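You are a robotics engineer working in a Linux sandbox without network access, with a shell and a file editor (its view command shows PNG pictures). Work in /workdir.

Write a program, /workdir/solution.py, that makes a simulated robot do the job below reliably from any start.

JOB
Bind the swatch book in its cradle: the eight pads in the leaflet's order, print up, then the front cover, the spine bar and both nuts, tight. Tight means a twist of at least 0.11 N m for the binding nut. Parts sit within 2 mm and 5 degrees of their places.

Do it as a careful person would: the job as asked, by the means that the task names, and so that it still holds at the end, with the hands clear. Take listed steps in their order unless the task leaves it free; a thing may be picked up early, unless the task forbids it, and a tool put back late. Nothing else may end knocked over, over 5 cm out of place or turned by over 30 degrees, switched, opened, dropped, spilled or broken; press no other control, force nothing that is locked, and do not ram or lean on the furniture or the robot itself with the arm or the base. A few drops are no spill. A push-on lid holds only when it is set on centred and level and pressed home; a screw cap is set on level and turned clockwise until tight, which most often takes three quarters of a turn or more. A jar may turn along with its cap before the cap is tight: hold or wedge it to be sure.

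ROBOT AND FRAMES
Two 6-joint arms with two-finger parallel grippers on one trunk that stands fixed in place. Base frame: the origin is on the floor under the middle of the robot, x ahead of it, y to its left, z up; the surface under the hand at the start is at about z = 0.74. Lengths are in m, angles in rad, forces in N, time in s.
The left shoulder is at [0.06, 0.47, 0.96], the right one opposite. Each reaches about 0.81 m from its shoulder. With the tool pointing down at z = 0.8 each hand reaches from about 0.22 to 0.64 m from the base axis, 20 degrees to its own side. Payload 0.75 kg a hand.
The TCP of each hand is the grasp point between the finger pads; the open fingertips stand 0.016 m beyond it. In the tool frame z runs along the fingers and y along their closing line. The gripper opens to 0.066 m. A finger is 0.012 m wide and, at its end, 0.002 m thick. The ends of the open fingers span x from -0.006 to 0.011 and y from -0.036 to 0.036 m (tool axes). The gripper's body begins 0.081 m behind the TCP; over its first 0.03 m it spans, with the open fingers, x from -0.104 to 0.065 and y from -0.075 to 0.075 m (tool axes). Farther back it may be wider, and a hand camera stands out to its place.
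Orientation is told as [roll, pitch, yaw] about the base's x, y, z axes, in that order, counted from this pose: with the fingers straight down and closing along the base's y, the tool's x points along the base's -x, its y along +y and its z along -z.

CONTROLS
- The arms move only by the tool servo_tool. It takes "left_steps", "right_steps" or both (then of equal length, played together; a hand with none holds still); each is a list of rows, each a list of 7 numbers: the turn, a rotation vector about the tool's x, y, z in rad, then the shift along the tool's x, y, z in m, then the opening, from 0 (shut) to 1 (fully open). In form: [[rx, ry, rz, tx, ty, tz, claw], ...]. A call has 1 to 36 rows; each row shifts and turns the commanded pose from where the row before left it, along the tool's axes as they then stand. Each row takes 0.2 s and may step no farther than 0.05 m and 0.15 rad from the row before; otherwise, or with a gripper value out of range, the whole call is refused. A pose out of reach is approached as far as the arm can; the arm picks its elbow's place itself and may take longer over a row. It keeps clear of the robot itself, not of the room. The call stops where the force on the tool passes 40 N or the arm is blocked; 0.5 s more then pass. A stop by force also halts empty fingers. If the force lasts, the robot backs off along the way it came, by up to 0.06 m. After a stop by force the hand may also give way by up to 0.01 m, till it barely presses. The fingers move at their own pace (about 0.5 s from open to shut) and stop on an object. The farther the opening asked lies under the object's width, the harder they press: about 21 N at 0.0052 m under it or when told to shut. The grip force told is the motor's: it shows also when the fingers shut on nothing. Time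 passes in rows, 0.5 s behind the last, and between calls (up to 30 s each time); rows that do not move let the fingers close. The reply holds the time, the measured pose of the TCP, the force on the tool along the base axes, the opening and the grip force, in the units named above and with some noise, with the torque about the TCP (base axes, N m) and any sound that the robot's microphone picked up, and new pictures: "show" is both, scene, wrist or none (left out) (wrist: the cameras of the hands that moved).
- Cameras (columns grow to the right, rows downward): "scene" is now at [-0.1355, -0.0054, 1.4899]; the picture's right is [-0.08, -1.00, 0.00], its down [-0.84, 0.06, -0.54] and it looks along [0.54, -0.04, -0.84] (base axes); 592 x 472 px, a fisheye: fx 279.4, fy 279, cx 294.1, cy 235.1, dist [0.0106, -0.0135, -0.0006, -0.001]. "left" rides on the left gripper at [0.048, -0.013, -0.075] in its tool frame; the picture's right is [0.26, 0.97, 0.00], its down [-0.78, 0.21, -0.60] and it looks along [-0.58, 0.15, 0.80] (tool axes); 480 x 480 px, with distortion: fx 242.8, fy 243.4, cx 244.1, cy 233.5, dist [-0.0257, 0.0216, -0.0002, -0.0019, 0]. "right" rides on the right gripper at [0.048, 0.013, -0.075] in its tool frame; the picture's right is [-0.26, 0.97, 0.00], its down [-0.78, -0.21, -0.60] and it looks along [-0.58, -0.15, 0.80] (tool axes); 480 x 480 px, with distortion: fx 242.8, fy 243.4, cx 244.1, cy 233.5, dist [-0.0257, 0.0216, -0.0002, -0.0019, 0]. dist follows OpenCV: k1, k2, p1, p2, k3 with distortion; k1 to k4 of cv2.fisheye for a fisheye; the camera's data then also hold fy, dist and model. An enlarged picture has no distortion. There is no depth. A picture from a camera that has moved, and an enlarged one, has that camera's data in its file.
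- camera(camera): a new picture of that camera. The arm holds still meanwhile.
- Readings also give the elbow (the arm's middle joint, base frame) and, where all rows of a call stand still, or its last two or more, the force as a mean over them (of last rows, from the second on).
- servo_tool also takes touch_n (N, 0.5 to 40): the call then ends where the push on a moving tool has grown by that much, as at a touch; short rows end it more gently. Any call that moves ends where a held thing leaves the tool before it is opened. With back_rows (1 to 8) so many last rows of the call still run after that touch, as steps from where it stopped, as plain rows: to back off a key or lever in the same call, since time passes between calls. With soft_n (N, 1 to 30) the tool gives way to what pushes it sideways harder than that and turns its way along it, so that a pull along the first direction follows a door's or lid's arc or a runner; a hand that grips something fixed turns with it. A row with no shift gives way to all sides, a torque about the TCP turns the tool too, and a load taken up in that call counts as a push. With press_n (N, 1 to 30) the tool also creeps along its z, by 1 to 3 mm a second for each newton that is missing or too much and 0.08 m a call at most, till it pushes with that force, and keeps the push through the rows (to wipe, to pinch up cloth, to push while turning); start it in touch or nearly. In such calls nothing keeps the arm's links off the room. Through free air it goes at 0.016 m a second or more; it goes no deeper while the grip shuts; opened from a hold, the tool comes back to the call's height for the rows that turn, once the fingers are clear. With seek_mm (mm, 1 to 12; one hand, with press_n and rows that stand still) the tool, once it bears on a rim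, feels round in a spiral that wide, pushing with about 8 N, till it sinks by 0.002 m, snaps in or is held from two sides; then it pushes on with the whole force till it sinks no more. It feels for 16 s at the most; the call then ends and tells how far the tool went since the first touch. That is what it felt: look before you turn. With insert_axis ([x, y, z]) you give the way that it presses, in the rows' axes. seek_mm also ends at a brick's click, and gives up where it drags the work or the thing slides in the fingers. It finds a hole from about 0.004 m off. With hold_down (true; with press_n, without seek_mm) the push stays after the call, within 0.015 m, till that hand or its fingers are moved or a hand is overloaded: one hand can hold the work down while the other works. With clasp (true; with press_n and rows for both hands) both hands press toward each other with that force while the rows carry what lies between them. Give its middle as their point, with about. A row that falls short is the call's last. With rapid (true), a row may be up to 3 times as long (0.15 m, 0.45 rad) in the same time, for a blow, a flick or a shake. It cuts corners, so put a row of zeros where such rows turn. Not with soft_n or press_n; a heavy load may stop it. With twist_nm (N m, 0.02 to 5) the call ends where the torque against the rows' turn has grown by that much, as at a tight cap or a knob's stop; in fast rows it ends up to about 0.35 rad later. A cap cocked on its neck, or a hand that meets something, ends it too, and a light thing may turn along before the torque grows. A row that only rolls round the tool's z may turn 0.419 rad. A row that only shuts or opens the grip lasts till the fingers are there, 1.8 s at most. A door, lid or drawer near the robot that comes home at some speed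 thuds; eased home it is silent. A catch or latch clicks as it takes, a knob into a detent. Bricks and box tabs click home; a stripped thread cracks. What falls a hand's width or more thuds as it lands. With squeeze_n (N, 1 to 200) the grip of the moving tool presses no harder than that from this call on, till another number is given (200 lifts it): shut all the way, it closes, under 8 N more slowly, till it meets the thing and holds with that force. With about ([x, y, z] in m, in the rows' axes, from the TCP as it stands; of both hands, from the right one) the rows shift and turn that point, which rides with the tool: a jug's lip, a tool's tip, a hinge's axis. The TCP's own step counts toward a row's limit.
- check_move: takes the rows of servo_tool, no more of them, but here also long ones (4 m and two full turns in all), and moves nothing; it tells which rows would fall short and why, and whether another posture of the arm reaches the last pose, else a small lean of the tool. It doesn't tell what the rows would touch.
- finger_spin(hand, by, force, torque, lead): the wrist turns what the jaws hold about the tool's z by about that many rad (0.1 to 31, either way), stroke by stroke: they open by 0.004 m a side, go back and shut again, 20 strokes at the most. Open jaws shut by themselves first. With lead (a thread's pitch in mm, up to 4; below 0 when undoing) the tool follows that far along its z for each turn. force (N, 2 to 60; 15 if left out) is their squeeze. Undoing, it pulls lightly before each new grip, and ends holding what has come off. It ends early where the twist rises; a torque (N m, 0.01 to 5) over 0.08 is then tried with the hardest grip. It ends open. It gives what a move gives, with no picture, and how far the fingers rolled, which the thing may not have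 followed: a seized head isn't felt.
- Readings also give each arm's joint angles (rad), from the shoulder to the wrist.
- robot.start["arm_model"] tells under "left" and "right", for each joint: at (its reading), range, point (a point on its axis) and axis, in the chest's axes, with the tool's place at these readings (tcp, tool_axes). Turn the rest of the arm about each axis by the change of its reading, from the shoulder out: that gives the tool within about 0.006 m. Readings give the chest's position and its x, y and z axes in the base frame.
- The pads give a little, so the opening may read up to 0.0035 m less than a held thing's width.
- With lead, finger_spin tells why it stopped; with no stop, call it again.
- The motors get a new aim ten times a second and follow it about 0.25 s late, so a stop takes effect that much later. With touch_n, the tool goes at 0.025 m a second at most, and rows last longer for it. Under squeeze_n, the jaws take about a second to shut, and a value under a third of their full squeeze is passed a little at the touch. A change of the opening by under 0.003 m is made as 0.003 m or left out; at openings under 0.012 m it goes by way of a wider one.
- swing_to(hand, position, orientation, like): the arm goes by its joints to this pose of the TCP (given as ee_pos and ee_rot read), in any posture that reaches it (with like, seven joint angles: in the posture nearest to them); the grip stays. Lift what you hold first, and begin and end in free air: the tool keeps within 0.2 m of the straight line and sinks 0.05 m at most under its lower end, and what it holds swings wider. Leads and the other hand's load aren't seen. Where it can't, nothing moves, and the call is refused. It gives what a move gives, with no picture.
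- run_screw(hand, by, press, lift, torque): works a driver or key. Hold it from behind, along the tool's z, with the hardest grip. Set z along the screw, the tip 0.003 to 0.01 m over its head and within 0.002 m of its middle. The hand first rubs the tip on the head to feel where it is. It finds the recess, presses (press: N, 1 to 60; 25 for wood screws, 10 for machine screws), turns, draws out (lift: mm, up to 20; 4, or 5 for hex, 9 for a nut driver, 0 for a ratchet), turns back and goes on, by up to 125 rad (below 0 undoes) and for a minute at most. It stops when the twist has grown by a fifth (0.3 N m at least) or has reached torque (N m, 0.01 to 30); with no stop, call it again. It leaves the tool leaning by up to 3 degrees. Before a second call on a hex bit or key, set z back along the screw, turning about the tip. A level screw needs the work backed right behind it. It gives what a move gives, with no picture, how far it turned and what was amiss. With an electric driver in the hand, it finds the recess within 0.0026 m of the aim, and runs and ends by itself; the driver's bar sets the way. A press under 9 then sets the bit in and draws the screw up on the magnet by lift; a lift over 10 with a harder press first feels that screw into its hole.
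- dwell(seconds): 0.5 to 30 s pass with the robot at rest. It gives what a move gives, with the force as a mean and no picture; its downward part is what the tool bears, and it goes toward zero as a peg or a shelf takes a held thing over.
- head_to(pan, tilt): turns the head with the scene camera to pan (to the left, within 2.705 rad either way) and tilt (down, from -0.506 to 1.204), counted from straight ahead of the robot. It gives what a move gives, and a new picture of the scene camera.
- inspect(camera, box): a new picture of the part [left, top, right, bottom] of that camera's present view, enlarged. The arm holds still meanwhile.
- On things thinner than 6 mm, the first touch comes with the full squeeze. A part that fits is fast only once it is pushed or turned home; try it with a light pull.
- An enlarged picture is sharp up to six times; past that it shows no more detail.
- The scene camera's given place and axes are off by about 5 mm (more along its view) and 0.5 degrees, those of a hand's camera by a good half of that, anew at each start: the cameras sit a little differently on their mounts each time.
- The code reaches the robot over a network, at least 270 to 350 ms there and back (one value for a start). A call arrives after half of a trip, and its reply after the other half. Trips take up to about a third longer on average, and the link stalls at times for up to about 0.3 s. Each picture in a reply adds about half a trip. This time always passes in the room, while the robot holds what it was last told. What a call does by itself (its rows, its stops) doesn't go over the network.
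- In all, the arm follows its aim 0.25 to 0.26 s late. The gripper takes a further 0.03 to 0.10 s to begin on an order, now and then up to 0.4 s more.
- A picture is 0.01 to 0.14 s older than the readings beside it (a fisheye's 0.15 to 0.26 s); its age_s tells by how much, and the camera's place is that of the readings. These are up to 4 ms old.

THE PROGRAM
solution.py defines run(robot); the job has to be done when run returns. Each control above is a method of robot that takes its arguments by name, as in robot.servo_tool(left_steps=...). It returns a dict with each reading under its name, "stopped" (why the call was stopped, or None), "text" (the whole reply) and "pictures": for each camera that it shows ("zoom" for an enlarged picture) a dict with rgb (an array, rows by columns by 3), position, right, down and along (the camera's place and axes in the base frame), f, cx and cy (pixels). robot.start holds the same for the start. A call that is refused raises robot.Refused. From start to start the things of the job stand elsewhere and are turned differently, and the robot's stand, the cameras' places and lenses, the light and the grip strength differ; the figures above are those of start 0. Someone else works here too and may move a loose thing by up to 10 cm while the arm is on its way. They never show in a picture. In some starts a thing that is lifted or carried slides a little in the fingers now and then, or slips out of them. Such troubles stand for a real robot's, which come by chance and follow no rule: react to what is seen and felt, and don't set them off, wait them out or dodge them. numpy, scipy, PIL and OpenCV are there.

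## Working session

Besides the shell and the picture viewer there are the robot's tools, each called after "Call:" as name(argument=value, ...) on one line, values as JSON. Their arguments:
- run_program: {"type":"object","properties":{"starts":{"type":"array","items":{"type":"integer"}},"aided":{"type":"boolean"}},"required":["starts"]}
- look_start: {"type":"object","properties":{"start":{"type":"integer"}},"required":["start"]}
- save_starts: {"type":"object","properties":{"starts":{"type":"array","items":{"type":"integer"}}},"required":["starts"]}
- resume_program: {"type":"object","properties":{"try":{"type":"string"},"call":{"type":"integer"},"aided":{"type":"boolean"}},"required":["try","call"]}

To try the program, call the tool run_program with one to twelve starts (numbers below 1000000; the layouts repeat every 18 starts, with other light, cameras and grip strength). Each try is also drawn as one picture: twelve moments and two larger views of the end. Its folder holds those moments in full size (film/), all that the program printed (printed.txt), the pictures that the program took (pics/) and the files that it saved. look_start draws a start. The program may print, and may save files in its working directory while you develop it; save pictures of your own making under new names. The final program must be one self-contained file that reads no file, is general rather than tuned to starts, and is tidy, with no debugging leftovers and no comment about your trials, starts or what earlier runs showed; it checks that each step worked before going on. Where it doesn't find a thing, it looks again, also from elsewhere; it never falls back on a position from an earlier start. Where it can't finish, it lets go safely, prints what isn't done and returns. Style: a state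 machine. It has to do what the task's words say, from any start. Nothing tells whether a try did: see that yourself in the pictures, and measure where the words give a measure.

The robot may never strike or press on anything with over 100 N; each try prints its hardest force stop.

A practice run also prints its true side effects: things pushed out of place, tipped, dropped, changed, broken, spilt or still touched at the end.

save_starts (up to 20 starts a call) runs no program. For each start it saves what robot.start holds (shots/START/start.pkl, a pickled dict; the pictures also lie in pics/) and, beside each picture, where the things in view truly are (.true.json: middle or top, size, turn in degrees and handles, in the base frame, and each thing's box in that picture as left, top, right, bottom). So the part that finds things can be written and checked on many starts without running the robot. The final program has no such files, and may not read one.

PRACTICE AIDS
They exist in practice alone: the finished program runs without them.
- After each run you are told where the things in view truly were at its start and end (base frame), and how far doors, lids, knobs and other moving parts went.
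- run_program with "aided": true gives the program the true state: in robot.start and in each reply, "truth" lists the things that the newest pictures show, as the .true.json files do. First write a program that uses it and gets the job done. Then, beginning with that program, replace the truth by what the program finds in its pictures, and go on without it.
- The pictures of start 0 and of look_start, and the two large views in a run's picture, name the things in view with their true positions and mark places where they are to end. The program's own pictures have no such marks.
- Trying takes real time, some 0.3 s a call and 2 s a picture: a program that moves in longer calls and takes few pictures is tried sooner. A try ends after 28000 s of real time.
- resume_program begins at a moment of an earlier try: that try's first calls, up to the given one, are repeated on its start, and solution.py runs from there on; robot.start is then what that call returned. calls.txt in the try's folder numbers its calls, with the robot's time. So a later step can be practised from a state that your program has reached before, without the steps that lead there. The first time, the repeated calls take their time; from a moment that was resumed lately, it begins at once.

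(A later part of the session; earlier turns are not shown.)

Call:
run_program(starts=[18,19,20,21,22,23,24,25,26,28,29,33], aided=true)

```text
start 18: the program ran to its end; ended at 1134 s after 547 calls; force stops 0; side effects: none; picture: runs/033_start18/film.png
truly, at the start (base frame, m): purple swatch pad middle [0.484, -0.3, 0.76], turned -98.0 degrees; blue swatch pad middle [0.4, 0.081, 0.76], turned -84.0 degrees; green swatch pad middle [0.566, 0.1, 0.76], turned -84.0 degrees; yellow swatch pad middle [0.317, -0.278, 0.76], turned -98.0 degrees; orange swatch pad middle [0.316, 0.071, 0.76], turned -84.0 degrees; red swatch pad middle [0.567, -0.312, 0.76], turned -98.0 degrees; pink swatch pad middle [0.483, 0.09, 0.76], turned -84.0 degrees; white swatch pad middle [0.401, -0.289, 0.76], turned -98.0 degrees; front cover middle [0.322, -0.103, 0.759], turned -90.0 degrees; spine bar middle [0.407, -0.103, 0.759], turned -90.0 degrees; binding nut middle [0.48, -0.482, 0.746], turned -128.0 degrees; binding nut middle [0.44, -0.435, 0.746], turned -95.0 degrees; pad rest middle [0.442, -0.295, 0.749], turned -98.0 degrees; pad rest middle [0.441, 0.085, 0.749], turned -84.0 degrees; cover rest middle [0.362, -0.103, 0.749], turned -90.0 degrees; back cover middle [0.518, -0.11, 0.791], turned -90.0 degrees
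truly, at the end (base frame, m): purple swatch pad middle [0.518, -0.11, 0.767], turned -90.0 degrees; blue swatch pad middle [0.518, -0.111, 0.772], turned -90.0 degrees; green swatch pad middle [0.518, -0.11, 0.777], turned -90.0 degrees; yellow swatch pad middle [0.519, -0.11, 0.782], turned -90.0 degrees; orange swatch pad middle [0.519, -0.11, 0.787], turned -90.0 degrees; red swatch pad middle [0.519, -0.11, 0.792], turned -90.0 degrees; pink swatch pad middle [0.519, -0.11, 0.797], turned -90.0 degrees; white swatch pad middle [0.519, -0.11, 0.802], turned -90.0 degrees; front cover middle [0.519, -0.111, 0.806], turned -90.0 degrees; spine bar middle [0.535, -0.11, 0.809], turned -90.0 degrees; binding nut middle [0.534, -0.06, 0.821], turned -132.0 degrees; binding nut middle [0.534, -0.16, 0.821], turned -87.0 degrees; yellow t-shirt middle [0.508, 0.558, 0.753], its own corners (two of the hem, then the upper outer ends) [[0.302, 0.692, 0.742], [0.441, 0.393, 0.744], [0.535, 0.433, 0.741], [0.646, 0.778, 0.742]], the middle of its top edge [0.636, 0.487, 0.742], 58% lying open; pad rest middle [0.442, -0.295, 0.749], turned -98.0 degrees; cover rest middle [0.362, -0.103, 0.749], turned -90.0 degrees; back cover middle [0.518, -0.11, 0.79], turned -90.0 degrees
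In thread: the orange has left its place in the fingers
The book is bound.

start 19: the program crashed; ended at 1034 s after 471 calls; force stops 3, the hardest at 40 N; side effects: none; picture: runs/033_start19/film.png
truly, at the start (base frame, m): purple swatch pad middle [0.478, -0.188, 0.76], turned -93.0 degrees; blue swatch pad middle [0.42, 0.241, 0.76], turned -83.0 degrees; green swatch pad middle [0.587, 0.262, 0.76], turned -83.0 degrees; yellow swatch pad middle [0.31, -0.179, 0.76], turned -93.0 degrees; orange swatch pad middle [0.337, 0.231, 0.76], turned -83.0 degrees; red swatch pad middle [0.562, -0.193, 0.76], turned -93.0 degrees; pink swatch pad middle [0.504, 0.252, 0.76], turned -83.0 degrees; white swatch pad middle [0.394, -0.184, 0.76], turned -93.0 degrees; front cover middle [0.293, -0.008, 0.759], turned -90.0 degrees; spine bar middle [0.378, -0.008, 0.759], turned -90.0 degrees; binding nut middle [0.448, -0.327, 0.746], turned 112.0 degrees; binding nut middle [0.58, -0.34, 0.746], turned 101.0 degrees; pad rest middle [0.436, -0.186, 0.749], turned -93.0 degrees; cover rest middle [0.333, -0.008, 0.749], turned -90.0 degrees; pad rest middle [0.462, 0.246, 0.749], turned -83.0 degrees; back cover middle [0.518, 0.04, 0.791], turned -90.0 degrees
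truly, at the end (base frame, m): green swatch pad middle [0.515, 0.064, 0.781], turned -92.0 degrees; yellow swatch pad middle [0.515, 0.065, 0.786], turned -92.0 degrees; red swatch pad middle [0.515, 0.065, 0.796], turned -92.0 degrees; pink swatch pad middle [0.515, 0.065, 0.801], turned -92.0 degrees; front cover middle [0.515, 0.064, 0.81], turned -92.0 degrees; spine bar middle [0.531, 0.063, 0.813], turned -92.0 degrees; binding nut middle [0.537, 0.093, 0.822], turned 79.0 degrees; binding nut middle [0.534, 0.112, 0.828], turned 75.0 degrees; back cover middle [0.516, 0.064, 0.795], turned -92.0 degrees; pad rest middle [0.462, 0.246, 0.749], turned -83.0 degrees; leaflet middle [0.741, 0.061, 0.873], turned -90.0 degrees; cover rest middle [0.333, -0.008, 0.749], turned -90.0 degrees; pad rest middle [0.436, -0.186, 0.749], turned -93.0 degrees; yellow t-shirt middle [0.508, 0.708, 0.753], its own corners (two of the hem, then the upper outer ends) [[0.301, 0.842, 0.742], [0.441, 0.543, 0.744], [0.535, 0.583, 0.741], [0.646, 0.928, 0.742]], the middle of its top edge [0.636, 0.637, 0.742], 58% lying open
In set_nut: the right arm met something
In recover: the right arm met something
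In recover: the right arm met something
In recover: the right arm met something
Traceback (most recent call last):
  File "solution.py", line 1735, in run
    Binder(Spy(robot)).run()
    ~~~~~~~~~~~~~~~~~~~~~~^^
  File "solution.py", line 1635, in run
    state = state()
  File "solution.py", line 1504, in choose_nut
    nut = min(self.nuts, key=lambda M: sum(distance(M, N) < 0.01 for N in self.misses) // 2)
ValueError: min() iterable argument is empty

start 20: the program ran to its end; ended at 1013 s after 469 calls; force stops 0; side effects: none; picture: runs/033_start20/film.png
truly, at the start (base frame, m): purple swatch pad middle [0.539, -0.192, 0.76], turned -83.0 degrees; blue swatch pad middle [0.46, 0.294, 0.76], turned -85.0 degrees; green swatch pad middle [0.627, 0.307, 0.76], turned -85.0 degrees; yellow swatch pad middle [0.372, -0.212, 0.76], turned -83.0 degrees; orange swatch pad middle [0.376, 0.287, 0.76], turned -85.0 degrees; red swatch pad middle [0.622, -0.183, 0.76], turned -83.0 degrees; pink swatch pad middle [0.543, 0.3, 0.76], turned -85.0 degrees; white swatch pad middle [0.455, -0.202, 0.76], turned -83.0 degrees; front cover middle [0.398, 0.113, 0.759], turned -105.0 degrees; spine bar middle [0.48, 0.091, 0.759], turned -105.0 degrees; binding nut middle [0.483, -0.313, 0.746], turned 104.0 degrees; binding nut middle [0.582, -0.341, 0.746], turned 117.0 degrees; cover rest middle [0.437, 0.103, 0.749], turned -105.0 degrees; pad rest middle [0.497, -0.197, 0.749], turned -83.0 degrees; back cover middle [0.568, 0.04, 0.791], turned -90.0 degrees; pad rest middle [0.502, 0.297, 0.749], turned -85.0 degrees
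truly, at the end (base frame, m): purple swatch pad middle [0.569, 0.04, 0.767], turned -90.0 degrees; pink swatch pad middle [0.569, 0.04, 0.797], turned -90.0 degrees; white swatch pad middle [0.569, 0.041, 0.802], turned -90.0 degrees; front cover middle [0.568, 0.041, 0.806], turned -90.0 degrees; spine bar middle [0.584, 0.04, 0.809], turned -91.0 degrees; binding nut middle [0.584, -0.01, 0.821], turned 67.0 degrees; binding nut middle [0.584, 0.09, 0.821], turned 137.0 degrees; pad rest middle [0.502, 0.297, 0.749], turned -85.0 degrees; pad rest middle [0.497, -0.197, 0.749], turned -83.0 degrees; yellow t-shirt middle [0.558, 0.708, 0.753], its own corners (two of the hem, then the upper outer ends) [[0.352, 0.842, 0.742], [0.491, 0.543, 0.744], [0.585, 0.583, 0.741], [0.696, 0.928, 0.742]], the middle of its top edge [0.686, 0.637, 0.742], 58% lying open; cover rest middle [0.437, 0.103, 0.749], turned -105.0 degrees
The book is bound.

start 21: the program ran to its end; ended at 1578 s after 780 calls; force stops 0; side effects: none; picture: runs/033_start21/film.png
truly, at the start (base frame, m): purple swatch pad middle [0.573, -0.142, 0.76], turned -84.0 degrees; blue swatch pad middle [0.506, 0.298, 0.76], turned -67.0 degrees; green swatch pad middle [0.661, 0.363, 0.76], turned -67.0 degrees; yellow swatch pad middle [0.406, -0.161, 0.76], turned -84.0 degrees; orange swatch pad middle [0.429, 0.266, 0.76], turned -67.0 degrees; red swatch pad middle [0.656, -0.133, 0.76], turned -84.0 degrees; pink swatch pad middle [0.584, 0.33, 0.76], turned -67.0 degrees; white swatch pad middle [0.489, -0.151, 0.76], turned -84.0 degrees; front cover middle [0.42, 0.072, 0.759], turned -79.0 degrees; spine bar middle [0.504, 0.088, 0.759], turned -79.0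 degrees; binding nut middle [0.534, -0.265, 0.746], turned 121.0 degrees; binding nut middle [0.654, -0.258, 0.746], turned -145.0 degrees; cover rest middle [0.46, 0.08, 0.749], turned -79.0 degrees; pad rest middle [0.545, 0.314, 0.749], turned -67.0 degrees; pad rest middle [0.531, -0.147, 0.749], turned -84.0 degrees; back cover middle [0.618, 0.09, 0.791], turned -90.0 degrees
truly, at the end (base frame, m): purple swatch pad middle [0.618, 0.088, 0.771], turned -90.0 degrees; blue swatch pad middle [0.617, 0.088, 0.776], turned -90.0 degrees; green swatch pad middle [0.617, 0.088, 0.781], turned -90.0 degrees; yellow swatch pad middle [0.617, 0.088, 0.786], turned -91.0 degrees; orange swatch pad middle [0.618, 0.088, 0.79], turned -90.0 degrees; red swatch pad middle [0.618, 0.088, 0.795], turned -90.0 degrees; pink swatch pad middle [0.618, 0.089, 0.8], turned -90.0 degrees; white swatch pad middle [0.618, 0.09, 0.805], turned -90.0 degrees; front cover middle [0.618, 0.09, 0.809], turned -90.0 degrees; spine bar middle [0.633, 0.09, 0.812], turned -90.0 degrees; binding nut middle [0.421, 0.068, 0.764], turned 122.0 degrees; binding nut middle [0.634, 0.14, 0.823], turned -119.0 degrees; pad rest middle [0.545, 0.314, 0.749], turned -67.0 degrees; pad rest middle [0.525, -0.139, 0.749], turned -83.0 degrees; cover rest middle [0.459, 0.079, 0.749], turned -79.0 degrees
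In thread: the bar doesn't go on the posts
In set_nut: the nut doesn't go on the post
In survey: not found: nut
In survey: not found: nut
In survey: not found: nut
In survey: not found: nut
In survey: not found: nut
Not done: second nut

start 22: the program ran to its end; ended at 1296 s after 631 calls; force stops 0; side effects: none; picture: runs/033_start22/film.png
truly, at the start (base frame, m): purple swatch pad middle [0.547, -0.301, 0.76], turned -90.0 degrees; blue swatch pad middle [0.48, 0.133, 0.76], turned -93.0 degrees; green swatch pad middle [0.648, 0.124, 0.76], turned -93.0 degrees; yellow swatch pad middle [0.379, -0.302, 0.76], turned -90.0 degrees; orange swatch pad middle [0.397, 0.137, 0.76], turned -93.0 degrees; red swatch pad middle [0.631, -0.3, 0.76], turned -90.0 degrees; pink swatch pad middle [0.564, 0.129, 0.76], turned -93.0 degrees; white swatch pad middle [0.463, -0.301, 0.76], turned -90.0 degrees; front cover middle [0.362, -0.114, 0.759], turned -80.0 degrees; spine bar middle [0.446, -0.099, 0.759], turned -80.0 degrees; binding nut middle [0.405, -0.412, 0.746], turned 97.0 degrees; binding nut middle [0.548, -0.412, 0.746], turned 74.0 degrees; pad rest middle [0.505, -0.301, 0.749], turned -90.0 degrees; cover rest middle [0.401, -0.107, 0.749], turned -80.0 degrees; pad rest middle [0.522, 0.131, 0.749], turned -93.0 degrees; back cover middle [0.568, -0.06, 0.791], turned -90.0 degrees
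truly, at the end (base frame, m): purple swatch pad middle [0.576, -0.058, 0.771], turned -96.0 degrees; blue swatch pad middle [0.575, -0.058, 0.776], turned -96.0 degrees; green swatch pad middle [0.574, -0.059, 0.781], turned -96.0 degrees; yellow swatch pad middle [0.575, -0.059, 0.786], turned -96.0 degrees; orange swatch pad middle [0.575, -0.059, 0.791], turned -96.0 degrees; red swatch pad middle [0.576, -0.059, 0.796], turned -96.0 degrees; pink swatch pad middle [0.575, -0.06, 0.801], turned -96.0 degrees; white swatch pad middle [0.575, -0.059, 0.806], turned -97.0 degrees; front cover middle [0.575, -0.059, 0.81], turned -97.0 degrees; spine bar middle [0.591, -0.061, 0.813], turned -97.0 degrees; binding nut middle [0.41, -0.416, 0.746], turned 92.0 degrees; binding nut middle [0.476, -0.395, 0.746], turned 97.0 degrees; pad rest middle [0.505, -0.301, 0.749], turned -90.0 degrees; yellow t-shirt middle [0.558, 0.608, 0.753], its own corners (two of the hem, then the upper outer ends) [[0.352, 0.742, 0.742], [0.491, 0.443, 0.744], [0.585, 0.483, 0.741], [0.696, 0.828, 0.742]], the middle of its top edge [0.686, 0.537, 0.742], 58% lying open; cover rest middle [0.401, -0.107, 0.749], turned -80.0 degrees; pad rest middle [0.522, 0.131, 0.749], turned -93.0 degrees
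In set_nut: the nut doesn't go on the post
In set_nut: the nut doesn't go on the post
In set_nut: the nut doesn't go on the post
In pick: the first nut isn't where it was
In set_nut: the nut doesn't go on the post
In set_nut: the nut doesn't go on the post
Not done: first nut, second nut, first nut again

start 23: the program ran to its end; ended at 947 s after 460 calls; force stops 0; side effects: none; picture: runs/033_start23/film.png
truly, at the start (base frame, m): purple swatch pad middle [0.54, -0.221, 0.76], turned -82.0 degrees; blue swatch pad middle [0.455, 0.221, 0.76], turned -94.0 degrees; green swatch pad middle [0.622, 0.209, 0.76], turned -94.0 degrees; yellow swatch pad middle [0.374, -0.245, 0.76], turned -82.0 degrees; orange swatch pad middle [0.371, 0.226, 0.76], turned -94.0 degrees; red swatch pad middle [0.623, -0.209, 0.76], turned -82.0 degrees; pink swatch pad middle [0.538, 0.215, 0.76], turned -94.0 degrees; white swatch pad middle [0.457, -0.233, 0.76], turned -82.0 degrees; front cover middle [0.409, -0.029, 0.759], turned -97.0 degrees; spine bar middle [0.493, -0.039, 0.759], turned -97.0 degrees; binding nut middle [0.411, -0.376, 0.746], turned 95.0 degrees; binding nut middle [0.474, -0.351, 0.746], turned 112.0 degrees; pad rest middle [0.498, -0.227, 0.749], turned -82.0 degrees; cover rest middle [0.449, -0.034, 0.749], turned -97.0 degrees; back cover middle [0.568, -0.01, 0.791], turned -90.0 degrees; pad rest middle [0.496, 0.218, 0.749], turned -94.0 degrees
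truly, at the end (base frame, m): blue swatch pad middle [0.568, -0.009, 0.772], turned -90.0 degrees; red swatch pad middle [0.567, -0.009, 0.792], turned -90.0 degrees; pink swatch pad middle [0.568, -0.009, 0.797], turned -90.0 degrees; white swatch pad middle [0.567, -0.01, 0.802], turned -90.0 degrees; front cover middle [0.567, -0.009, 0.806], turned -90.0 degrees; spine bar middle [0.583, -0.011, 0.809], turned -90.0 degrees; binding nut middle [0.584, 0.04, 0.821], turned 72.0 degrees; binding nut middle [0.584, -0.06, 0.821], turned 103.0 degrees; pad rest middle [0.498, -0.227, 0.749], turned -82.0 degrees; pad rest middle [0.496, 0.218, 0.749], turned -94.0 degrees; yellow t-shirt middle [0.558, 0.658, 0.753], its own corners (two of the hem, then the upper outer ends) [[0.352, 0.792, 0.742], [0.491, 0.493, 0.744], [0.585, 0.533, 0.741], [0.696, 0.878, 0.742]], the middle of its top edge [0.686, 0.587, 0.742], 58% lying open
The book is bound.

start 24: the program ran to its end; ended at 958 s after 484 calls; force stops 0; side effects: none; picture: runs/033_start24/film.png
truly, at the start (base frame, m): purple swatch pad middle [0.558, -0.328, 0.76], turned -99.0 degrees; blue swatch pad middle [0.47, 0.119, 0.76], turned -62.0 degrees; green swatch pad middle [0.619, 0.196, 0.76], turned -62.0 degrees; yellow swatch pad middle [0.392, -0.301, 0.76], turned -99.0 degrees; orange swatch pad middle [0.396, 0.08, 0.76], turned -62.0 degrees; red swatch pad middle [0.641, -0.341, 0.76], turned -99.0 degrees; pink swatch pad middle [0.545, 0.158, 0.76], turned -62.0 degrees; white swatch pad middle [0.475, -0.314, 0.76], turned -99.0 degrees; front cover middle [0.363, -0.109, 0.759], turned -78.0 degrees; spine bar middle [0.446, -0.091, 0.759], turned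 -78.0 degrees; binding nut middle [0.492, -0.443, 0.746], turned 60.0 degrees; binding nut middle [0.587, -0.451, 0.746], turned -156.0 degrees; cover rest middle [0.402, -0.1, 0.749], turned -78.0 degrees; pad rest middle [0.508, 0.138, 0.749], turned -62.0 degrees; back cover middle [0.568, -0.11, 0.791], turned -90.0 degrees; pad rest middle [0.517, -0.321, 0.749], turned -99.0 degrees
truly, at the end (base frame, m): purple swatch pad middle [0.568, -0.109, 0.767], turned -90.0 degrees; blue swatch pad middle [0.568, -0.11, 0.772], turned -90.0 degrees; green swatch pad middle [0.568, -0.11, 0.777], turned -90.0 degrees; yellow swatch pad middle [0.569, -0.11, 0.782], turned -90.0 degrees; orange swatch pad middle [0.569, -0.109, 0.787], turned -90.0 degrees; red swatch pad middle [0.568, -0.11, 0.792], turned -89.0 degrees; pink swatch pad middle [0.568, -0.11, 0.797], turned -90.0 degrees; white swatch pad middle [0.568, -0.111, 0.802], turned -89.0 degrees; front cover middle [0.567, -0.111, 0.806], turned -90.0 degrees; spine bar middle [0.584, -0.109, 0.809], turned -90.0 degrees; binding nut middle [0.584, -0.06, 0.821], turned 46.0 degrees; binding nut middle [0.584, -0.16, 0.821], turned -156.0 degrees; pad rest middle [0.517, -0.321, 0.749], turned -99.0 degrees; yellow t-shirt middle [0.558, 0.558, 0.753], its own corners (two of the hem, then the upper outer ends) [[0.351, 0.692, 0.742], [0.491, 0.393, 0.744], [0.585, 0.433, 0.741], [0.696, 0.778, 0.742]], the middle of its top edge [0.686, 0.487, 0.742], 58% lying open; pad rest middle [0.508, 0.138, 0.749], turned -62.0 degrees; cover rest middle [0.402, -0.1, 0.749], turned -78.0 degrees
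In pick: the right arm met something
In pick: the first nut isn't where it was
The book is bound.

start 25: the program ran to its end; ended at 896 s after 435 calls; force stops 0; side effects: none; picture: runs/033_start25/film.png
truly, at the start (base frame, m): purple swatch pad middle [0.511, -0.249, 0.76], turned -88.0 degrees; blue swatch pad middle [0.458, 0.165, 0.76], turned -98.0 degrees; green swatch pad middle [0.624, 0.141, 0.76], turned -98.0 degrees; yellow swatch pad middle [0.343, -0.256, 0.76], turned -88.0 degrees; orange swatch pad middle [0.375, 0.178, 0.76], turned -98.0 degrees; red swatch pad middle [0.595, -0.246, 0.76], turned -88.0 degrees; pink swatch pad middle [0.541, 0.153, 0.76], turned -98.0 degrees; white swatch pad middle [0.427, -0.252, 0.76], turned -88.0 degrees; front cover middle [0.37, -0.03, 0.759], turned -97.0 degrees; spine bar middle [0.454, -0.041, 0.759], turned -97.0 degrees; binding nut middle [0.371, -0.366, 0.746], turned 69.0 degrees; binding nut middle [0.61, -0.436, 0.746], turned 108.0 degrees; cover rest middle [0.409, -0.035, 0.749], turned -97.0 degrees; pad rest middle [0.499, 0.159, 0.749], turned -98.0 degrees; back cover middle [0.568, -0.06, 0.791], turned -90.0 degrees; pad rest middle [0.469, -0.251, 0.749], turned -88.0 degrees
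truly, at the end (base frame, m): green swatch pad middle [0.567, -0.061, 0.777], turned -90.0 degrees; orange swatch pad middle [0.567, -0.061, 0.787], turned -90.0 degrees; red swatch pad middle [0.567, -0.06, 0.792], turned -90.0 degrees; pink swatch pad middle [0.568, -0.06, 0.797], turned -90.0 degrees; white swatch pad middle [0.567, -0.061, 0.802], turned -90.0 degrees; front cover middle [0.567, -0.061, 0.806], turned -90.0 degrees; spine bar middle [0.583, -0.06, 0.809], turned -90.0 degrees; binding nut middle [0.584, -0.11, 0.821], turned 68.0 degrees; binding nut middle [0.584, -0.01, 0.821], turned 83.0 degrees; pad rest middle [0.469, -0.251, 0.749], turned -88.0 degrees; yellow t-shirt middle [0.558, 0.608, 0.753], its own corners (two of the hem, then the upper outer ends) [[0.352, 0.742, 0.742], [0.491, 0.443, 0.744], [0.585, 0.483, 0.741], [0.696, 0.828, 0.742]], the middle of its top edge [0.686, 0.537, 0.742], 58% lying open; pad rest middle [0.499, 0.159, 0.749], turned -98.0 degrees
The book is bound.

start 26: the program ran to its end; ended at 1129 s after 531 calls; force stops 1, the hardest at 42 N; side effects: none; picture: runs/033_start26/film.png
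truly, at the start (base frame, m): purple swatch pad middle [0.509, -0.257, 0.76], turned -99.0 degrees; blue swatch pad middle [0.398, 0.227, 0.76], turned -113.0 degrees; green swatch pad middle [0.552, 0.161, 0.76], turned -113.0 degrees; yellow swatch pad middle [0.343, -0.231, 0.76], turned -99.0 degrees; orange swatch pad middle [0.321, 0.26, 0.76], turned -113.0 degrees; red swatch pad middle [0.592, -0.27, 0.76], turned -99.0 degrees; pink swatch pad middle [0.475, 0.194, 0.76], turned -113.0 degrees; white swatch pad middle [0.426, -0.244, 0.76], turned -99.0 degrees; front cover middle [0.321, -0.045, 0.759], turned -92.0 degrees; spine bar middle [0.406, -0.048, 0.759], turned -92.0 degrees; binding nut middle [0.431, -0.389, 0.746], turned -83.0 degrees; binding nut middle [0.51, -0.371, 0.746], turned 97.0 degrees; pad rest middle [0.467, -0.25, 0.749], turned -99.0 degrees; cover rest middle [0.361, -0.046, 0.749], turned -92.0 degrees; pad rest middle [0.436, 0.211, 0.749], turned -113.0 degrees; back cover middle [0.518, -0.01, 0.791], turned -90.0 degrees
truly, at the end (base frame, m): purple swatch pad middle [0.51, -0.003, 0.771], turned -83.0 degrees; blue swatch pad middle [0.509, -0.003, 0.776], turned -83.0 degrees; green swatch pad middle [0.509, -0.004, 0.781], turned -82.0 degrees; yellow swatch pad middle [0.509, -0.004, 0.786], turned -82.0 degrees; orange swatch pad middle [0.51, -0.004, 0.791], turned -82.0 degrees; red swatch pad middle [0.51, -0.004, 0.796], turned -82.0 degrees; pink swatch pad middle [0.51, -0.004, 0.801], turned -82.0 degrees; white swatch pad middle [0.51, -0.004, 0.806], turned -83.0 degrees; front cover middle [0.51, -0.004, 0.81], turned -83.0 degrees; spine bar middle [0.526, -0.002, 0.813], turned -83.0 degrees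; binding nut middle [0.449, -0.398, 0.749], turned -128.0 degrees; binding nut middle [0.519, 0.045, 0.828], turned 83.0 degrees; pad rest middle [0.467, -0.25, 0.749], turned -99.0 degrees; yellow t-shirt middle [0.508, 0.658, 0.753], its own corners (two of the hem, then the upper outer ends) [[0.302, 0.792, 0.742], [0.441, 0.493, 0.744], [0.535, 0.533, 0.741], [0.646, 0.878, 0.742]], the middle of its top edge [0.636, 0.587, 0.742], 58% lying open; pad rest middle [0.437, 0.21, 0.749], turned -113.0 degrees
In pick: the left arm met something
In set_nut: the nut doesn't go on the post
In recover: the right arm met something
In set_nut: the nut doesn't go on the post
In pick: the first nut has left its place in the fingers
In recover: the right arm met something
In pick: the first nut isn't where it was
Not done: first nut, second nut, first nut again

start 28: the program ran to its end; ended at 1052 s after 488 calls; force stops 0; side effects: none; picture: runs/033_start28/film.png
truly, at the start (base frame, m): purple swatch pad middle [0.51, -0.185, 0.76], turned -90.0 degrees; blue swatch pad middle [0.385, 0.282, 0.76], turned -87.0 degrees; green swatch pad middle [0.553, 0.291, 0.76], turned -87.0 degrees; yellow swatch pad middle [0.342, -0.186, 0.76], turned -90.0 degrees; orange swatch pad middle [0.301, 0.278, 0.76], turned -87.0 degrees; red swatch pad middle [0.594, -0.185, 0.76], turned -90.0 degrees; pink swatch pad middle [0.469, 0.286, 0.76], turned -87.0 degrees; white swatch pad middle [0.426, -0.185, 0.76], turned -90.0 degrees; front cover middle [0.348, 0.077, 0.759], turned -76.0 degrees; spine bar middle [0.43, 0.098, 0.759], turned -76.0 degrees; binding nut middle [0.432, -0.29, 0.746], turned 73.0 degrees; binding nut middle [0.432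, -0.332, 0.746], turned -109.0 degrees; cover rest middle [0.387, 0.087, 0.749], turned -76.0 degrees; pad rest middle [0.468, -0.185, 0.749], turned -90.0 degrees; pad rest middle [0.427, 0.284, 0.749], turned -87.0 degrees; back cover middle [0.518, 0.04, 0.791], turned -90.0 degrees
truly, at the end (base frame, m): yellow swatch pad middle [0.517, 0.04, 0.782], turned -90.0 degrees; pink swatch pad middle [0.519, 0.04, 0.797], turned -90.0 degrees; front cover middle [0.519, 0.039, 0.806], turned -90.0 degrees; spine bar middle [0.535, 0.04, 0.809], turned -90.0 degrees; binding nut middle [0.534, 0.09, 0.821], turned 62.0 degrees; binding nut middle [0.534, -0.01, 0.821], turned -122.0 degrees; pad rest middle [0.427, 0.284, 0.749], turned -87.0 degrees; pad rest middle [0.468, -0.185, 0.749], turned -90.0 degrees; yellow t-shirt middle [0.508, 0.708, 0.753], its own corners (two of the hem, then the upper outer ends) [[0.302, 0.842, 0.742], [0.441, 0.543, 0.744], [0.535, 0.583, 0.741], [0.646, 0.928, 0.742]], the middle of its top edge [0.636, 0.637, 0.742], 58% lying open; cover rest middle [0.387, 0.087, 0.749], turned -76.0 degrees
The book is bound.

start 29: the program ran to its end; ended at 2114 s after 1052 calls; force stops 0; side effects: none; picture: runs/033_start29/film.png
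truly, at the start (base frame, m): purple swatch pad middle [0.594, -0.266, 0.76], turned -82.0 degrees; blue swatch pad middle [0.492, 0.187, 0.76], turned -114.0 degrees; green swatch pad middle [0.645, 0.118, 0.76], turned -114.0 degrees; yellow swatch pad middle [0.427, -0.288, 0.76], turned -82.0 degrees; orange swatch pad middle [0.415, 0.221, 0.76], turned -114.0 degrees; red swatch pad middle [0.677, -0.255, 0.76], turned -82.0 degrees; pink swatch pad middle [0.569, 0.153, 0.76], turned -114.0 degrees; white swatch pad middle [0.51, -0.277, 0.76], turned -82.0 degrees; front cover middle [0.437, -0.061, 0.759], turned -111.0 degrees; spine bar middle [0.517, -0.091, 0.759], turned -111.0 degrees; binding nut middle [0.565, -0.443, 0.746], turned 104.0 degrees; binding nut middle [0.673, -0.383, 0.746], turned -9.0 degrees; cover rest middle [0.475, -0.075, 0.749], turned -111.0 degrees; pad rest middle [0.53, 0.17, 0.749], turned -114.0 degrees; back cover middle [0.618, -0.06, 0.791], turned -90.0 degrees; pad rest middle [0.552, -0.272, 0.749], turned -82.0 degrees
truly, at the end (base frame, m): purple swatch pad middle [0.619, -0.06, 0.767], turned -90.0 degrees; blue swatch pad middle [0.618, -0.061, 0.772], turned -90.0 degrees; green swatch pad middle [0.618, -0.061, 0.777], turned -90.0 degrees; yellow swatch pad middle [0.618, -0.061, 0.782], turned -90.0 degrees; orange swatch pad middle [0.618, -0.06, 0.787], turned -90.0 degrees; red swatch pad middle [0.618, -0.06, 0.792], turned -90.0 degrees; pink swatch pad middle [0.618, -0.06, 0.797], turned -90.0 degrees; white swatch pad middle [0.617, -0.06, 0.802], turned -91.0 degrees; front cover middle [0.618, -0.061, 0.806], turned -91.0 degrees; spine bar middle [0.633, -0.061, 0.809], turned -91.0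 degrees; binding nut middle [0.597, -0.457, 0.746], turned 91.0 degrees; pad rest middle [0.552, -0.27, 0.749], turned -82.0 degrees; yellow t-shirt middle [0.608, 0.608, 0.753], its own corners (two of the hem, then the upper outer ends) [[0.402, 0.742, 0.742], [0.541, 0.443, 0.744], [0.635, 0.483, 0.741], [0.746, 0.828, 0.742]], the middle of its top edge [0.736, 0.537, 0.742], 58% lying open; pad rest middle [0.527, 0.164, 0.749], turned -115.0 degrees
In set_nut: the nut doesn't go on the post
In set_nut: the nut doesn't go on the post
In set_nut: the nut doesn't go on the post
In set_nut: the nut doesn't go on the post
In set_nut: the nut doesn't go on the post
In set_nut: the nut doesn't go on the post
Not done: first nut, second nut, first nut again

start 33: the program ran to its end; ended at 1464 s after 678 calls; force stops 4, the hardest at 40 N; side effects: swatch back tipped; picture: runs/033_start33/film.png
truly, at the start (base frame, m): purple swatch pad middle [0.594, -0.283, 0.76], turned -99.0 degrees; blue swatch pad middle [0.499, 0.198, 0.76], turned -109.0 degrees; green swatch pad middle [0.658, 0.143, 0.76], turned -109.0 degrees; yellow swatch pad middle [0.428, -0.258, 0.76], turned -99.0 degrees; orange swatch pad middle [0.42, 0.225, 0.76], turned -109.0 degrees; red swatch pad middle [0.677, -0.296, 0.76], turned -99.0 degrees; pink swatch pad middle [0.579, 0.17, 0.76], turned -109.0 degrees; white swatch pad middle [0.511, -0.271, 0.76], turned -99.0 degrees; front cover middle [0.429, -0.084, 0.759], turned -88.0 degrees; spine bar middle [0.514, -0.081, 0.759], turned -88.0 degrees; binding nut middle [0.421, -0.416, 0.746], turned 88.0 degrees; binding nut middle [0.507, -0.435, 0.746], turned 63.0 degrees; pad rest middle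 [0.553, -0.277, 0.749], turned -99.0 degrees; cover rest middle [0.469, -0.083, 0.749], turned -88.0 degrees; pad rest middle [0.539, 0.184, 0.749], turned -109.0 degrees; back cover middle [0.618, -0.06, 0.791], turned -90.0 degrees
truly, at the end (base frame, m): purple swatch pad middle [0.554, -0.009, 0.766], turned -64.0 degrees; blue swatch pad middle [0.55, -0.011, 0.767], turned -64.0 degrees; green swatch pad middle [0.545, -0.013, 0.769], turned -64.0 degrees; yellow swatch pad middle [0.541, -0.015, 0.771], turned -64.0 degrees; orange swatch pad middle [0.537, -0.017, 0.773], turned -64.0 degrees; red swatch pad middle [0.533, -0.019, 0.775], turned -64.0 degrees; pink swatch pad middle [0.525, -0.022, 0.781], turned -64.0 degrees; white swatch pad middle [0.521, -0.025, 0.782], turned -64.0 degrees; front cover middle [0.517, -0.026, 0.784], turned -64.0 degrees; spine bar middle [0.523, -0.024, 0.798], turned -64.0 degrees; binding nut middle [0.427, -0.066, 0.766], turned 129.0 degrees; binding nut middle [0.509, -0.435, 0.746], turned 58.0 degrees; pad rest middle [0.553, -0.277, 0.749], turned -99.0 degrees; yellow t-shirt middle [0.608, 0.608, 0.753], its own corners (two of the hem, then the upper outer ends) [[0.402, 0.742, 0.742], [0.541, 0.443, 0.744], [0.635, 0.483, 0.741], [0.746, 0.828, 0.742]], the middle of its top edge [0.736, 0.537, 0.742], 58% lying open; pad rest middle [0.528, 0.173, 0.749], turned -111.0 degrees
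In set_nut: the nut doesn't go on the post
In set_nut: the right arm met something
In recover: the right arm met something
In recover: the right arm met something
In recover: the right arm met something
In set_nut: the nut doesn't go on the post
Not done: first nut, second nut, first nut again
```

```bash
cd /workdir && for s in 19 22 33; do echo "=== $s"; awk '/== choose_nut/{f=1} f' runs/033_start$s/log.txt | grep -v -E "  hover|  sink|  grasp|practise|  stroke|   truth|survey \[" | cut -c1-190 | head -34; done
```

```text
=== 19
 364 == choose_nut ['first nut'] t=785 real=1116
 364 nut plan 7.237 right True [45. 70. 55.]
 364 == pick ['first nut'] t=785 real=1117
 366 above right [ 2.2   1.24  0.02  0.06  0.04 -0.  ] 1  [254.2  253.9  192.47]
 369 down right [-0.12 -1.04  0.02  0.07 -0.03 -0.  ] 1  None
 372 at grasp [-0.39  0.71 -0.42  6.83  1.93  6.48]
 373 width 0.0184
 375 held right [ 0.47 -2.2  -0.02  0.04  0.38  0.  ] 1  None
 375 == set_nut ['first nut'] t=816 real=1145
 377 held right [-0.07  0.04 -0.01  0.43  0.38  0.  ] 1  None
 378 book right [-0.34  0.37  0.7  -0.6   0.91 -4.31 -0.19 -0.57 -0.06  0.43  0.72  5.87] 1 [0.9285714285714286] [0.9]
 385 nut depth [ 3.94 -4.8  -0.06]
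 388 held right [-0.01 -0.13  0.03 -0.46  0.42  0.  ] 0.8512  None
 403 nut depth [-1.59 -0.89  0.52]
 406 STOPPED servo_tool stopped in row 5 (right hand): the force on the tool passed its limit at 40 N (the readings are from after the stop); the commanded pose is now the measured one
 406 TROUBLE the right arm met something
 407 == recover ['first nut'] t=890 real=1326
 409 STOPPED servo_tool stopped in row 6 (right hand): the force on the tool passed its limit at 40 N (the readings are from after the stop); the commanded pose is now the measured one
 409 TROUBLE the right arm met something
 410 == recover ['first nut'] t=893 real=1353
 412 STOPPED servo_tool stopped in row 6 (right hand): the force on the tool passed its limit at 40 N (the readings are from after the stop); the commanded pose is now the measured one
 412 TROUBLE the right arm met something
 413 == recover ['first nut'] t=897 real=1381
 415 STOPPED servo_tool stopped in row 11 (right hand): the held thing left the tool; the commanded pose is now the measured one
 415 TROUBLE the right arm met something
 416 == recover ['first nut'] t=902 real=1417
 422 == choose_nut ['first nut'] t=911 real=1432
 422 nut plan 7.374 right True [45. 70. 55.]
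 422 == pick ['first nut'] t=911 real=1433
 424 above right [ 0.43  1.32 -0.01  0.02  0.06  0.  ] 1  [254.33 254.45 230.71]
 426 down right [ 0.51 -0.67 -0.06 -0.03  0.19  0.  ] 1  None
 431 at grasp [0.11 0.41 1.44 2.39 5.34 1.41]
 432 width 0.0191
 434 held right [ 0.77 -2.16 -0.02 -0.    0.08  0.  ] 1  None
=== 22
 356 == choose_nut ['first nut'] t=749 real=1073
 356 nut plan 1.131 right True [42. 70. 45.]
 356 == pick ['first nut'] t=749 real=1074
 358 above right [ 1.63  1.9  -0.02 -0.03  0.09  0.  ] 1  [244.84 244.52 183.6 ]
 360 down right [ 0.34 -0.02 -0.03  0.    0.1   0.  ] 1  None
 363 at grasp [ 0.97  1.53  0.67 -0.99  7.9  -4.01]
 364 width 0.0192
 366 held right [-0.18 -1.92 -0.04  0.24  0.24  0.  ] 1  None
 366 == set_nut ['first nut'] t=776 real=1098
 368 held right [-0.08 -0.06 -0.   -0.43  0.88 -0.  ] 1  None
 369 book right [  0.6    1.71  -0.84   0.08  -0.12 -10.33   0.23  -0.03  -0.44  -0.    -1.75  -1.  ] 1 [0.6428571428571429] [0.6]
 377 nut depth [ 3.26 -5.32  0.47]
 380 held right [ 0.08  0.06 -0.01  0.05 -0.19 -0.  ] 1  None
 389 nut depth [-0.88 -1.4   0.74]
 393 held right [-0.02  0.01  0.01  0.29  0.04  0.  ] 1  None
 394 book right [-2.52  0.5  -0.58  0.81 -1.02  0.34  0.25  0.2  -0.31  2.49 -2.43 -2.25] 1 [0.7142857142857143] [0.9]
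 405 nut depth [ 4.51 -6.54  4.13]
 408 held right [ 0.21  0.08 -0.03  0.13 -0.25  0.  ] 1  None
 427 nut depth [-3.81  1.36 -1.96]
 431 held right [  1.38  -0.25   0.09  -0.07 -10.31  -0.  ] 0.825 * None
 432 book right [-5.29  2.61  1.16 -0.08  0.27 -0.56 -0.04  0.03  0.13 -0.8   0.94 -0.37] 0.2609 [0.35714285714285715] [0.4]
 434 held right [  0.05   0.     0.08  -0.1  -10.57  -0.  ] 0.825 * None
 435 book right [ 4.94  1.47 -0.22 -0.1  -0.09 -0.44  0.03 -0.09 -0.1  -0.01 -0.52  1.01] 0.04545 [0.14285714285714285] [0.1]
 437 held right [-0.03  0.01  0.08  0.05 -0.65 -0.  ] 0.85  None
 438 book right [-1.12  2.6   0.17  0.07 -0.24 -1.52  0.1   0.08 -0.07 -0.21 -0.47 -1.15] 0.1053 [0.35714285714285715] [0.2]
 438 TROUBLE the nut doesn't go on the post
 439 == recover ['first nut'] t=928 real=1716
 455 == choose_nut ['first nut'] t=960 real=1761
 455 nut plan 1.308 right True [42. 70. 45.]
 455 == pick ['first nut'] t=960 real=1762
 457 above right [ 1.63  1.81 -0.03 -0.08  0.14  0.  ] 1  [235.72 235.14 177.18]
 461 down right [ 0.26 -0.19 -0.06 -0.07  0.15  0.  ] 1  None
 464 at grasp [0.5  0.19 0.05 9.86 5.16 2.57]
 465 width 0.018
=== 33
 441 == choose_nut ['first nut'] t=959 real=1370
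 441 nut plan 9.79 right True [45. 70. 45.]
 441 == pick ['first nut'] t=959 real=1371
 443 above right [ 0.63  2.82 -0.08 -0.08  0.24  0.  ] 1  [254.29 254.25 254.12]
 445 down right [ 0.1  -0.63 -0.14 -0.18  0.5   0.  ] 1  None
 448 at grasp [ 0.57  0.72 -0.1   7.98  7.11  1.83]
 449 width 0.0181
 451 held right [ 0.1  -2.56 -0.1  -0.02  1.36  0.  ] 1  None
 451 == set_nut ['first nut'] t=985 real=1394
 453 held right [-0.37 -0.22 -0.06 -0.42  0.85  0.  ] 0.727 * None
 454 book right [-1.03  1.27  0.39  0.39 -1.44 11.11  0.41  0.07 -0.41  1.95 -3.36  0.59] 0.75 [1.0] [1.0]
 463 nut depth [ 4.02 -5.63  0.25]
 466 held right [-0.04 -0.06 -0.05 -0.51  1.4   0.  ] 0.8421 * None
 481 nut depth [-2.21 -1.02 -4.53]
 485 held right [ 1.35  0.08 -0.06  0.49 -0.26  0.  ] 0.7125 * None
 486 book right [-1.11  0.84 -0.34  0.14 -1.49  8.23  0.36  0.06 -0.5   0.67 -3.97  0.36] 0.8462 [1.0] [1.0]
 496 nut depth [ 3.96 -6.09 -0.75]
 499 held right [-0.03  0.01 -0.05 -0.14  1.25 -0.  ] 0.8158 * None
 510 nut depth [-1.65 -1.48 -4.81]
 514 held right [ 0.19 -0.1  -0.04 -0.16  0.8   0.  ] 0.7895 * None
 515 book right [ 0.59 -1.15 -0.44 -0.11  0.01 -3.39  0.01 -0.02 -0.07 -0.49 -0.32 -0.25] 0.9286 [0.0] [0.0]
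 517 held right [-0.03  0.05 -0.05 -0.15  0.78  0.  ] 0.75 * None
 518 book right [-0.57 -0.02 -0.11  0.07 -0.77  6.05  0.21  0.03 -0.27  0.56 -2.12  0.49] 0.95 [0.9285714285714286] [1.0]
 525 nut depth [ 3.93 -5.88 -0.84]
 528 held right [-0.1   0.16 -0.08  0.12  1.48 -0.  ] 0.8 * None
 536 nut depth [-1.12 -0.83 -4.36]
 540 held right [ 0.34 -0.15 -0.04 -0.06  0.79  0.  ] 0.7368 * None
 541 book right [ 0.5   0.33 -0.04 -0.04  0.05 -3.04  0.01  0.   -0.01 -0.27  0.07 -0.45] 1 [0.0] [0.0]
 541 TROUBLE the nut doesn't go on the post
 542 == recover ['first nut'] t=1184 real=2280
 556 == choose_nut ['first nut'] t=1210 real=2320
 556 nut plan 12.01 right False [33. 70. 75.]
 556 == pick ['first nut'] t=1210 real=2321
 558 above right [ 0.86  1.9  -0.09 -0.17  0.07  0.  ] 1  [254.41 254.5  195.98]
```

```bash
cd /workdir && for s in 18 19 20 21 22 23 24 25 26 28 29 33; do echo "=== $s $(grep -E '==' runs/033_start$s/log.txt | tail -1)"; grep -E "nut plan|nut depth" runs/033_start$s/log.txt | cut -c1-100 | head -9; done
```

```text
=== 18  546 == finish [] t=1129 real=1803
 438 nut plan 0.0004083 right True [33. 70. 70.]
 463 nut depth [ 4.48 -3.21  1.66]
 478 nut depth [-0.87 -0.07  5.35]
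 481 nut plan 0.0004083 right True [33. 70. 70.]
 505 nut depth [ 5.56 -3.54  6.08]
 515 nut depth [-0.86 -0.27  2.19]
 529 nut depth [ 4.49 -3.3   2.77]
 543 nut depth [-1.08 -0.59  6.38]
=== 19  471 == choose_nut ['second nut'] t=1033 real=1853
 364 nut plan 7.237 right True [45. 70. 55.]
 385 nut depth [ 3.94 -4.8  -0.06]
 403 nut depth [-1.59 -0.89  0.52]
 422 nut plan 7.374 right True [45. 70. 55.]
 445 nut depth [ 4.08 -5.15 -5.21]
 468 nut depth [-1.29 -0.49  3.29]
=== 20  468 == finish [] t=1007 real=1616
 371 nut plan 12.18 right False [38. 70. 65.]
 389 nut plan 0.03895 left True [ 33. -80. -65.]
 410 nut depth [-7.49 -1.04  0.42]
 425 nut depth [-1.71 -0.01  4.53]
 428 nut plan 1.25 right True [42. 70. 45.]
 452 nut depth [ 3.96 -4.75  0.29]
 465 nut depth [-0.59 -0.27  4.01]
=== 21  780 == give_up ['second nut'] t=1578 real=2979
 471 nut plan 12.04 right False [33. 60. 70.]
 490 nut plan 0.1454 left True [ 33. -80. -50.]
 513 nut depth [-6.84 -3.8   0.27]
 523 nut depth [-1.81  0.58  0.24]
 535 nut depth [-5.8  -3.71 -0.25]
 545 nut depth [-1.71  0.3  -0.27]
 561 nut depth [-7.46 -4.26  3.4 ]
 576 nut depth [-2.19 -0.13  5.57]
 579 nut plan 12 right False [33. 70. 70.]
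=== 22  619 == give_up ['first nut'] t=1267 real=2164
 356 nut plan 1.131 right True [42. 70. 45.]
 377 nut depth [ 3.26 -5.32  0.47]
 389 nut depth [-0.88 -1.4   0.74]
 405 nut depth [ 4.51 -6.54  4.13]
 427 nut depth [-3.81  1.36 -1.96]
 455 nut plan 1.308 right True [42. 70. 45.]
 499 nut plan 1.308 right True [42. 70. 45.]
 542 nut plan 1.306 right True [42. 70. 45.]
 551 nut plan 1.307 right True [42. 70. 45.]
=== 23  459 == finish [] t=942 real=1541
 385 nut plan 7.254 right True [45. 70. 50.]
 407 nut depth [ 4.41 -5.89  1.77]
 418 nut depth [-0.64 -0.33  3.48]
 421 nut plan 0.2102 right True [38. 70. 60.]
 442 nut depth [ 4.76 -4.18  0.99]
 456 nut depth [-1.68 -0.76  4.78]
=== 24  483 == finish [] t=953 real=1449
 395 nut plan 0.2061 right True [38. 70. 60.]
 404 nut plan 0.2061 right True [38. 70. 60.]
 426 nut depth [ 4.86 -3.06  1.91]
 441 nut depth [-2.18 -0.85  5.52]
 444 nut plan 0.0004083 right True [33. 70. 70.]
 465 nut depth [ 4.58 -3.3   0.77]
 480 nut depth [-1.44 -0.17  4.7 ]
=== 25  434 == finish [] t=891 real=1320
 357 nut plan 0.954 right True [42. 70. 50.]
 380 nut depth [ 3.62 -4.8   2.53]
 394 nut depth [-1.28 -1.29  6.24]
 397 nut plan 0.0004083 right True [33. 70. 70.]
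 419 nut depth [ 5.11 -2.16  1.04]
 431 nut depth [-1.6   0.24  4.86]
=== 26  528 == give_up ['first nut'] t=1121 real=1636
 400 nut plan 0.8893 right True [42. 70. 55.]
 423 nut depth [ 5.27 -4.11  2.88]
 438 nut depth [-2.07 -0.98  3.71]
 462 nut plan 0.8759 right True [42. 70. 55.]
 502 nut plan 0.8673 right True [42. 70. 55.]
 525 nut plan 0.8738 right True [42. 70. 55.]
=== 28  487 == finish [] t=1046 real=1763
 377 nut plan 7.949 right True [45. 70. 55.]
 399 nut depth [ 4.46 -4.33  0.51]
 414 nut depth [-1.59 -1.41  4.21]
 417 nut plan 0.06889 right True [33. 70. 55.]
 443 nut depth [ 4.48 -6.17  3.06]
 457 nut depth [-2.47 -0.12  2.65]
 470 nut depth [ 3.65 -4.42  0.25]
 484 nut depth [-1.03 -0.16  4.05]
=== 29 1039 == give_up ['first nut'] t=2082 real=3253
 446 nut plan 7.047 right True [45. 70. 45.]
 472 nut depth [ 2.87 -5.23  4.88]
 485 nut depth [ 0.12 -0.37  5.41]
 503 nut depth [ 3.78 -5.23  6.87]
 517 nut depth [-1.06 -0.09  6.94]
 535 nut depth [ 4.26 -4.87  8.1 ]
 551 nut depth [ 4.13 -3.9   8.87]
 572 nut plan 6.681 right True [45. 70. 45.]
 598 nut depth [ 6.05 -3.99 10.88]
=== 33  668 == give_up ['first nut'] t=1436 real=2959
 441 nut plan 9.79 right True [45. 70. 45.]
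 463 nut depth [ 4.02 -5.63  0.25]
 481 nut depth [-2.21 -1.02 -4.53]
 496 nut depth [ 3.96 -6.09 -0.75]
 510 nut depth [-1.65 -1.48 -4.81]
 525 nut depth [ 3.93 -5.88 -0.84]
 536 nut depth [-1.12 -0.83 -4.36]
 556 nut plan 12.01 right False [33. 70. 75.]
 576 nut plan 10.79 right True [45. 70. 45.]
```

```bash
cd /workdir && awk '$1>=378 && $1<=406' runs/033_start19/log.txt | cut -c1-110; echo; awk '$1>=369 && $1<=428' runs/033_start22/log.txt | cut -c1-110 | grep -v sink; ls runs/033_start22/dev | awk -F_ '$1>=366 && $1<=440' | tr '\n' ' '
```

```text
 378 book right [-0.34  0.37  0.7  -0.6   0.91 -4.31 -0.19 -0.57 -0.06  0.43  0.72  5.87] 1 [0.928571428571428
 380   hover [ 0.15 -2.48 -6.9   1.3  11.88 -7.73]
 381   hover [-0.12 -0.21  1.6   2.2  10.37 -8.43]
 382   sink [523.69  98.34 819.25] 0
 383   sink [524.13  98.67 819.21] 1.96
 384   sink [524.5   99.06 819.55] 4.306
 385   sink [524.75  99.21 819.42] 6.169
 385 nut depth [ 3.94 -4.8  -0.06]
 388 held right [-0.01 -0.13  0.03 -0.46  0.42  0.  ] 0.8512  None
 389   hover [ 0.79  1.   -6.22  0.92 -4.82 -0.71]
 390   hover [ 0.72 -1.39 -0.33 -2.85 -2.39 -1.49]
 391   hover [-1.31 -0.12 -0.03 -1.11 -0.67  3.96]
 392   hover [ 1.49  0.51  3.79  5.9  -8.24  3.35]
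 393   hover [-0.08  1.04  0.36  4.09 -5.68  3.96]
 394   hover [-1.3   0.44 -0.32  4.04 -4.57  5.12]
 395   hover [-0.76 -0.29 -4.45 -2.05  0.02  4.32]
 396   hover [-0.7  -0.9  -0.37 -1.01 -0.28  3.88]
 397   hover [ 0.48 -0.69  0.91 -0.48 -1.28  2.94]
 398   hover [ 0.46 -0.61  0.92 -0.33 -1.39  3.  ]
 399   hover [ 0.58 -0.14  1.56  3.15 -4.49  1.68]
 400   sink [528.52  94.88 820.63] 0.8376
 401   sink [529.1   95.15 819.76] 1.967
 402   sink [528.95  95.44 818.87] 3.079
 403   sink [530.28  95.3  818.83] 5.04
 403 nut depth [-1.59 -0.89  0.52]
 406 STOPPED servo_tool stopped in row 5 (right hand): the force on the tool passed its limit at 40 N (the rea
 406 TROUBLE the right arm met something

 369 book right [  0.6    1.71  -0.84   0.08  -0.12 -10.33   0.23  -0.03  -0.44  -0.    -1.75  -1.  ] 1 [0.642
 371   hover [ 0.14 -4.31 -5.19  5.84 15.02 -5.65]
 372   hover [-0.29  0.14 -0.54  2.69 -5.77  0.29]
 377 nut depth [ 3.26 -5.32  0.47]
 380 held right [ 0.08  0.06 -0.01  0.05 -0.19 -0.  ] 1  None
 381   hover [ 0.5   0.96 -6.59  1.62 -2.76 -0.65]
 382   hover [ 0.29 -1.36 -0.45  0.85 -2.08 -2.02]
 383   hover [ 1.07 -0.72  1.28  3.87 -4.91 -3.2 ]
 384   hover [ 0.24 -0.36  0.75  3.06 -3.12 -3.7 ]
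 389 nut depth [-0.88 -1.4   0.74]
 393 held right [-0.02  0.01  0.01  0.29  0.04  0.  ] 1  None
 394 book right [-2.52  0.5  -0.58  0.81 -1.02  0.34  0.25  0.2  -0.31  2.49 -2.43 -2.25] 1 [0.714285714285714
 396   hover [ 0.82 -4.73 -4.41  5.58  5.44 -8.86]
 397   hover [-2.05  1.35 -1.4   3.68  7.72 -5.48]
 398   hover [ 0.38 -0.85 -1.06  2.68  8.76 -7.86]
 405 nut depth [ 4.51 -6.54  4.13]
 408 held right [ 0.21  0.08 -0.03  0.13 -0.25  0.  ] 1  None
 409   hover [  3.28  -1.27  -5.11   3.06   4.45 -11.86]
 410   hover [  1.04  -2.58  -1.59   1.82   6.37 -15.16]
 411   hover [  1.1   -2.01   0.     2.01   5.83 -17.58]
 412   hover [  0.27  -0.96  -1.29  -0.38   6.84 -16.06]
 413   hover [  0.73  -0.78   0.72   0.19   5.63 -19.9 ]
 414   hover [ -0.28   1.27   0.45   0.25   2.56 -17.11]
 415   hover [ -0.67   1.44   0.41  -0.75   2.51 -15.67]
 416   hover [ -0.27   1.29   0.72   0.92   1.25 -15.99]
 417   hover [ -0.45   1.58   0.46  -0.41   1.28 -14.09]
 418   hover [ -1.33   1.7    0.07   0.47   1.61 -13.2 ]
 419   hover [ -1.31   1.45   0.54   2.53   1.04 -13.29]
 420   hover [ -0.49   1.32   1.26   3.17   0.6  -14.07]
 421   hover [ -2.44   2.03  -1.67   0.68   4.96 -10.59]
 422   hover [ -1.29   0.88  -1.24   0.07   7.67 -11.59]
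 427 nut depth [-3.81  1.36 -1.96]
0366_087_held.jpg 0368_088_held.jpg 0369_089_book.jpg 0378_090_sunk.jpg 0380_091_held.jpg 0390_092_sunk.jpg 0393_093_held.jpg 0394_094_book.jpg 0406_095_sunk.jpg 0408_096_held.jpg 0428_097_sunk.jpg 0431_098_held.jpg 0432_099_book.jpg 0434_100_held.jpg 0435_101_book.jpg 0437_102_held.jpg 0438_103_book.jpg 0439_104_trouble.jpg 
```

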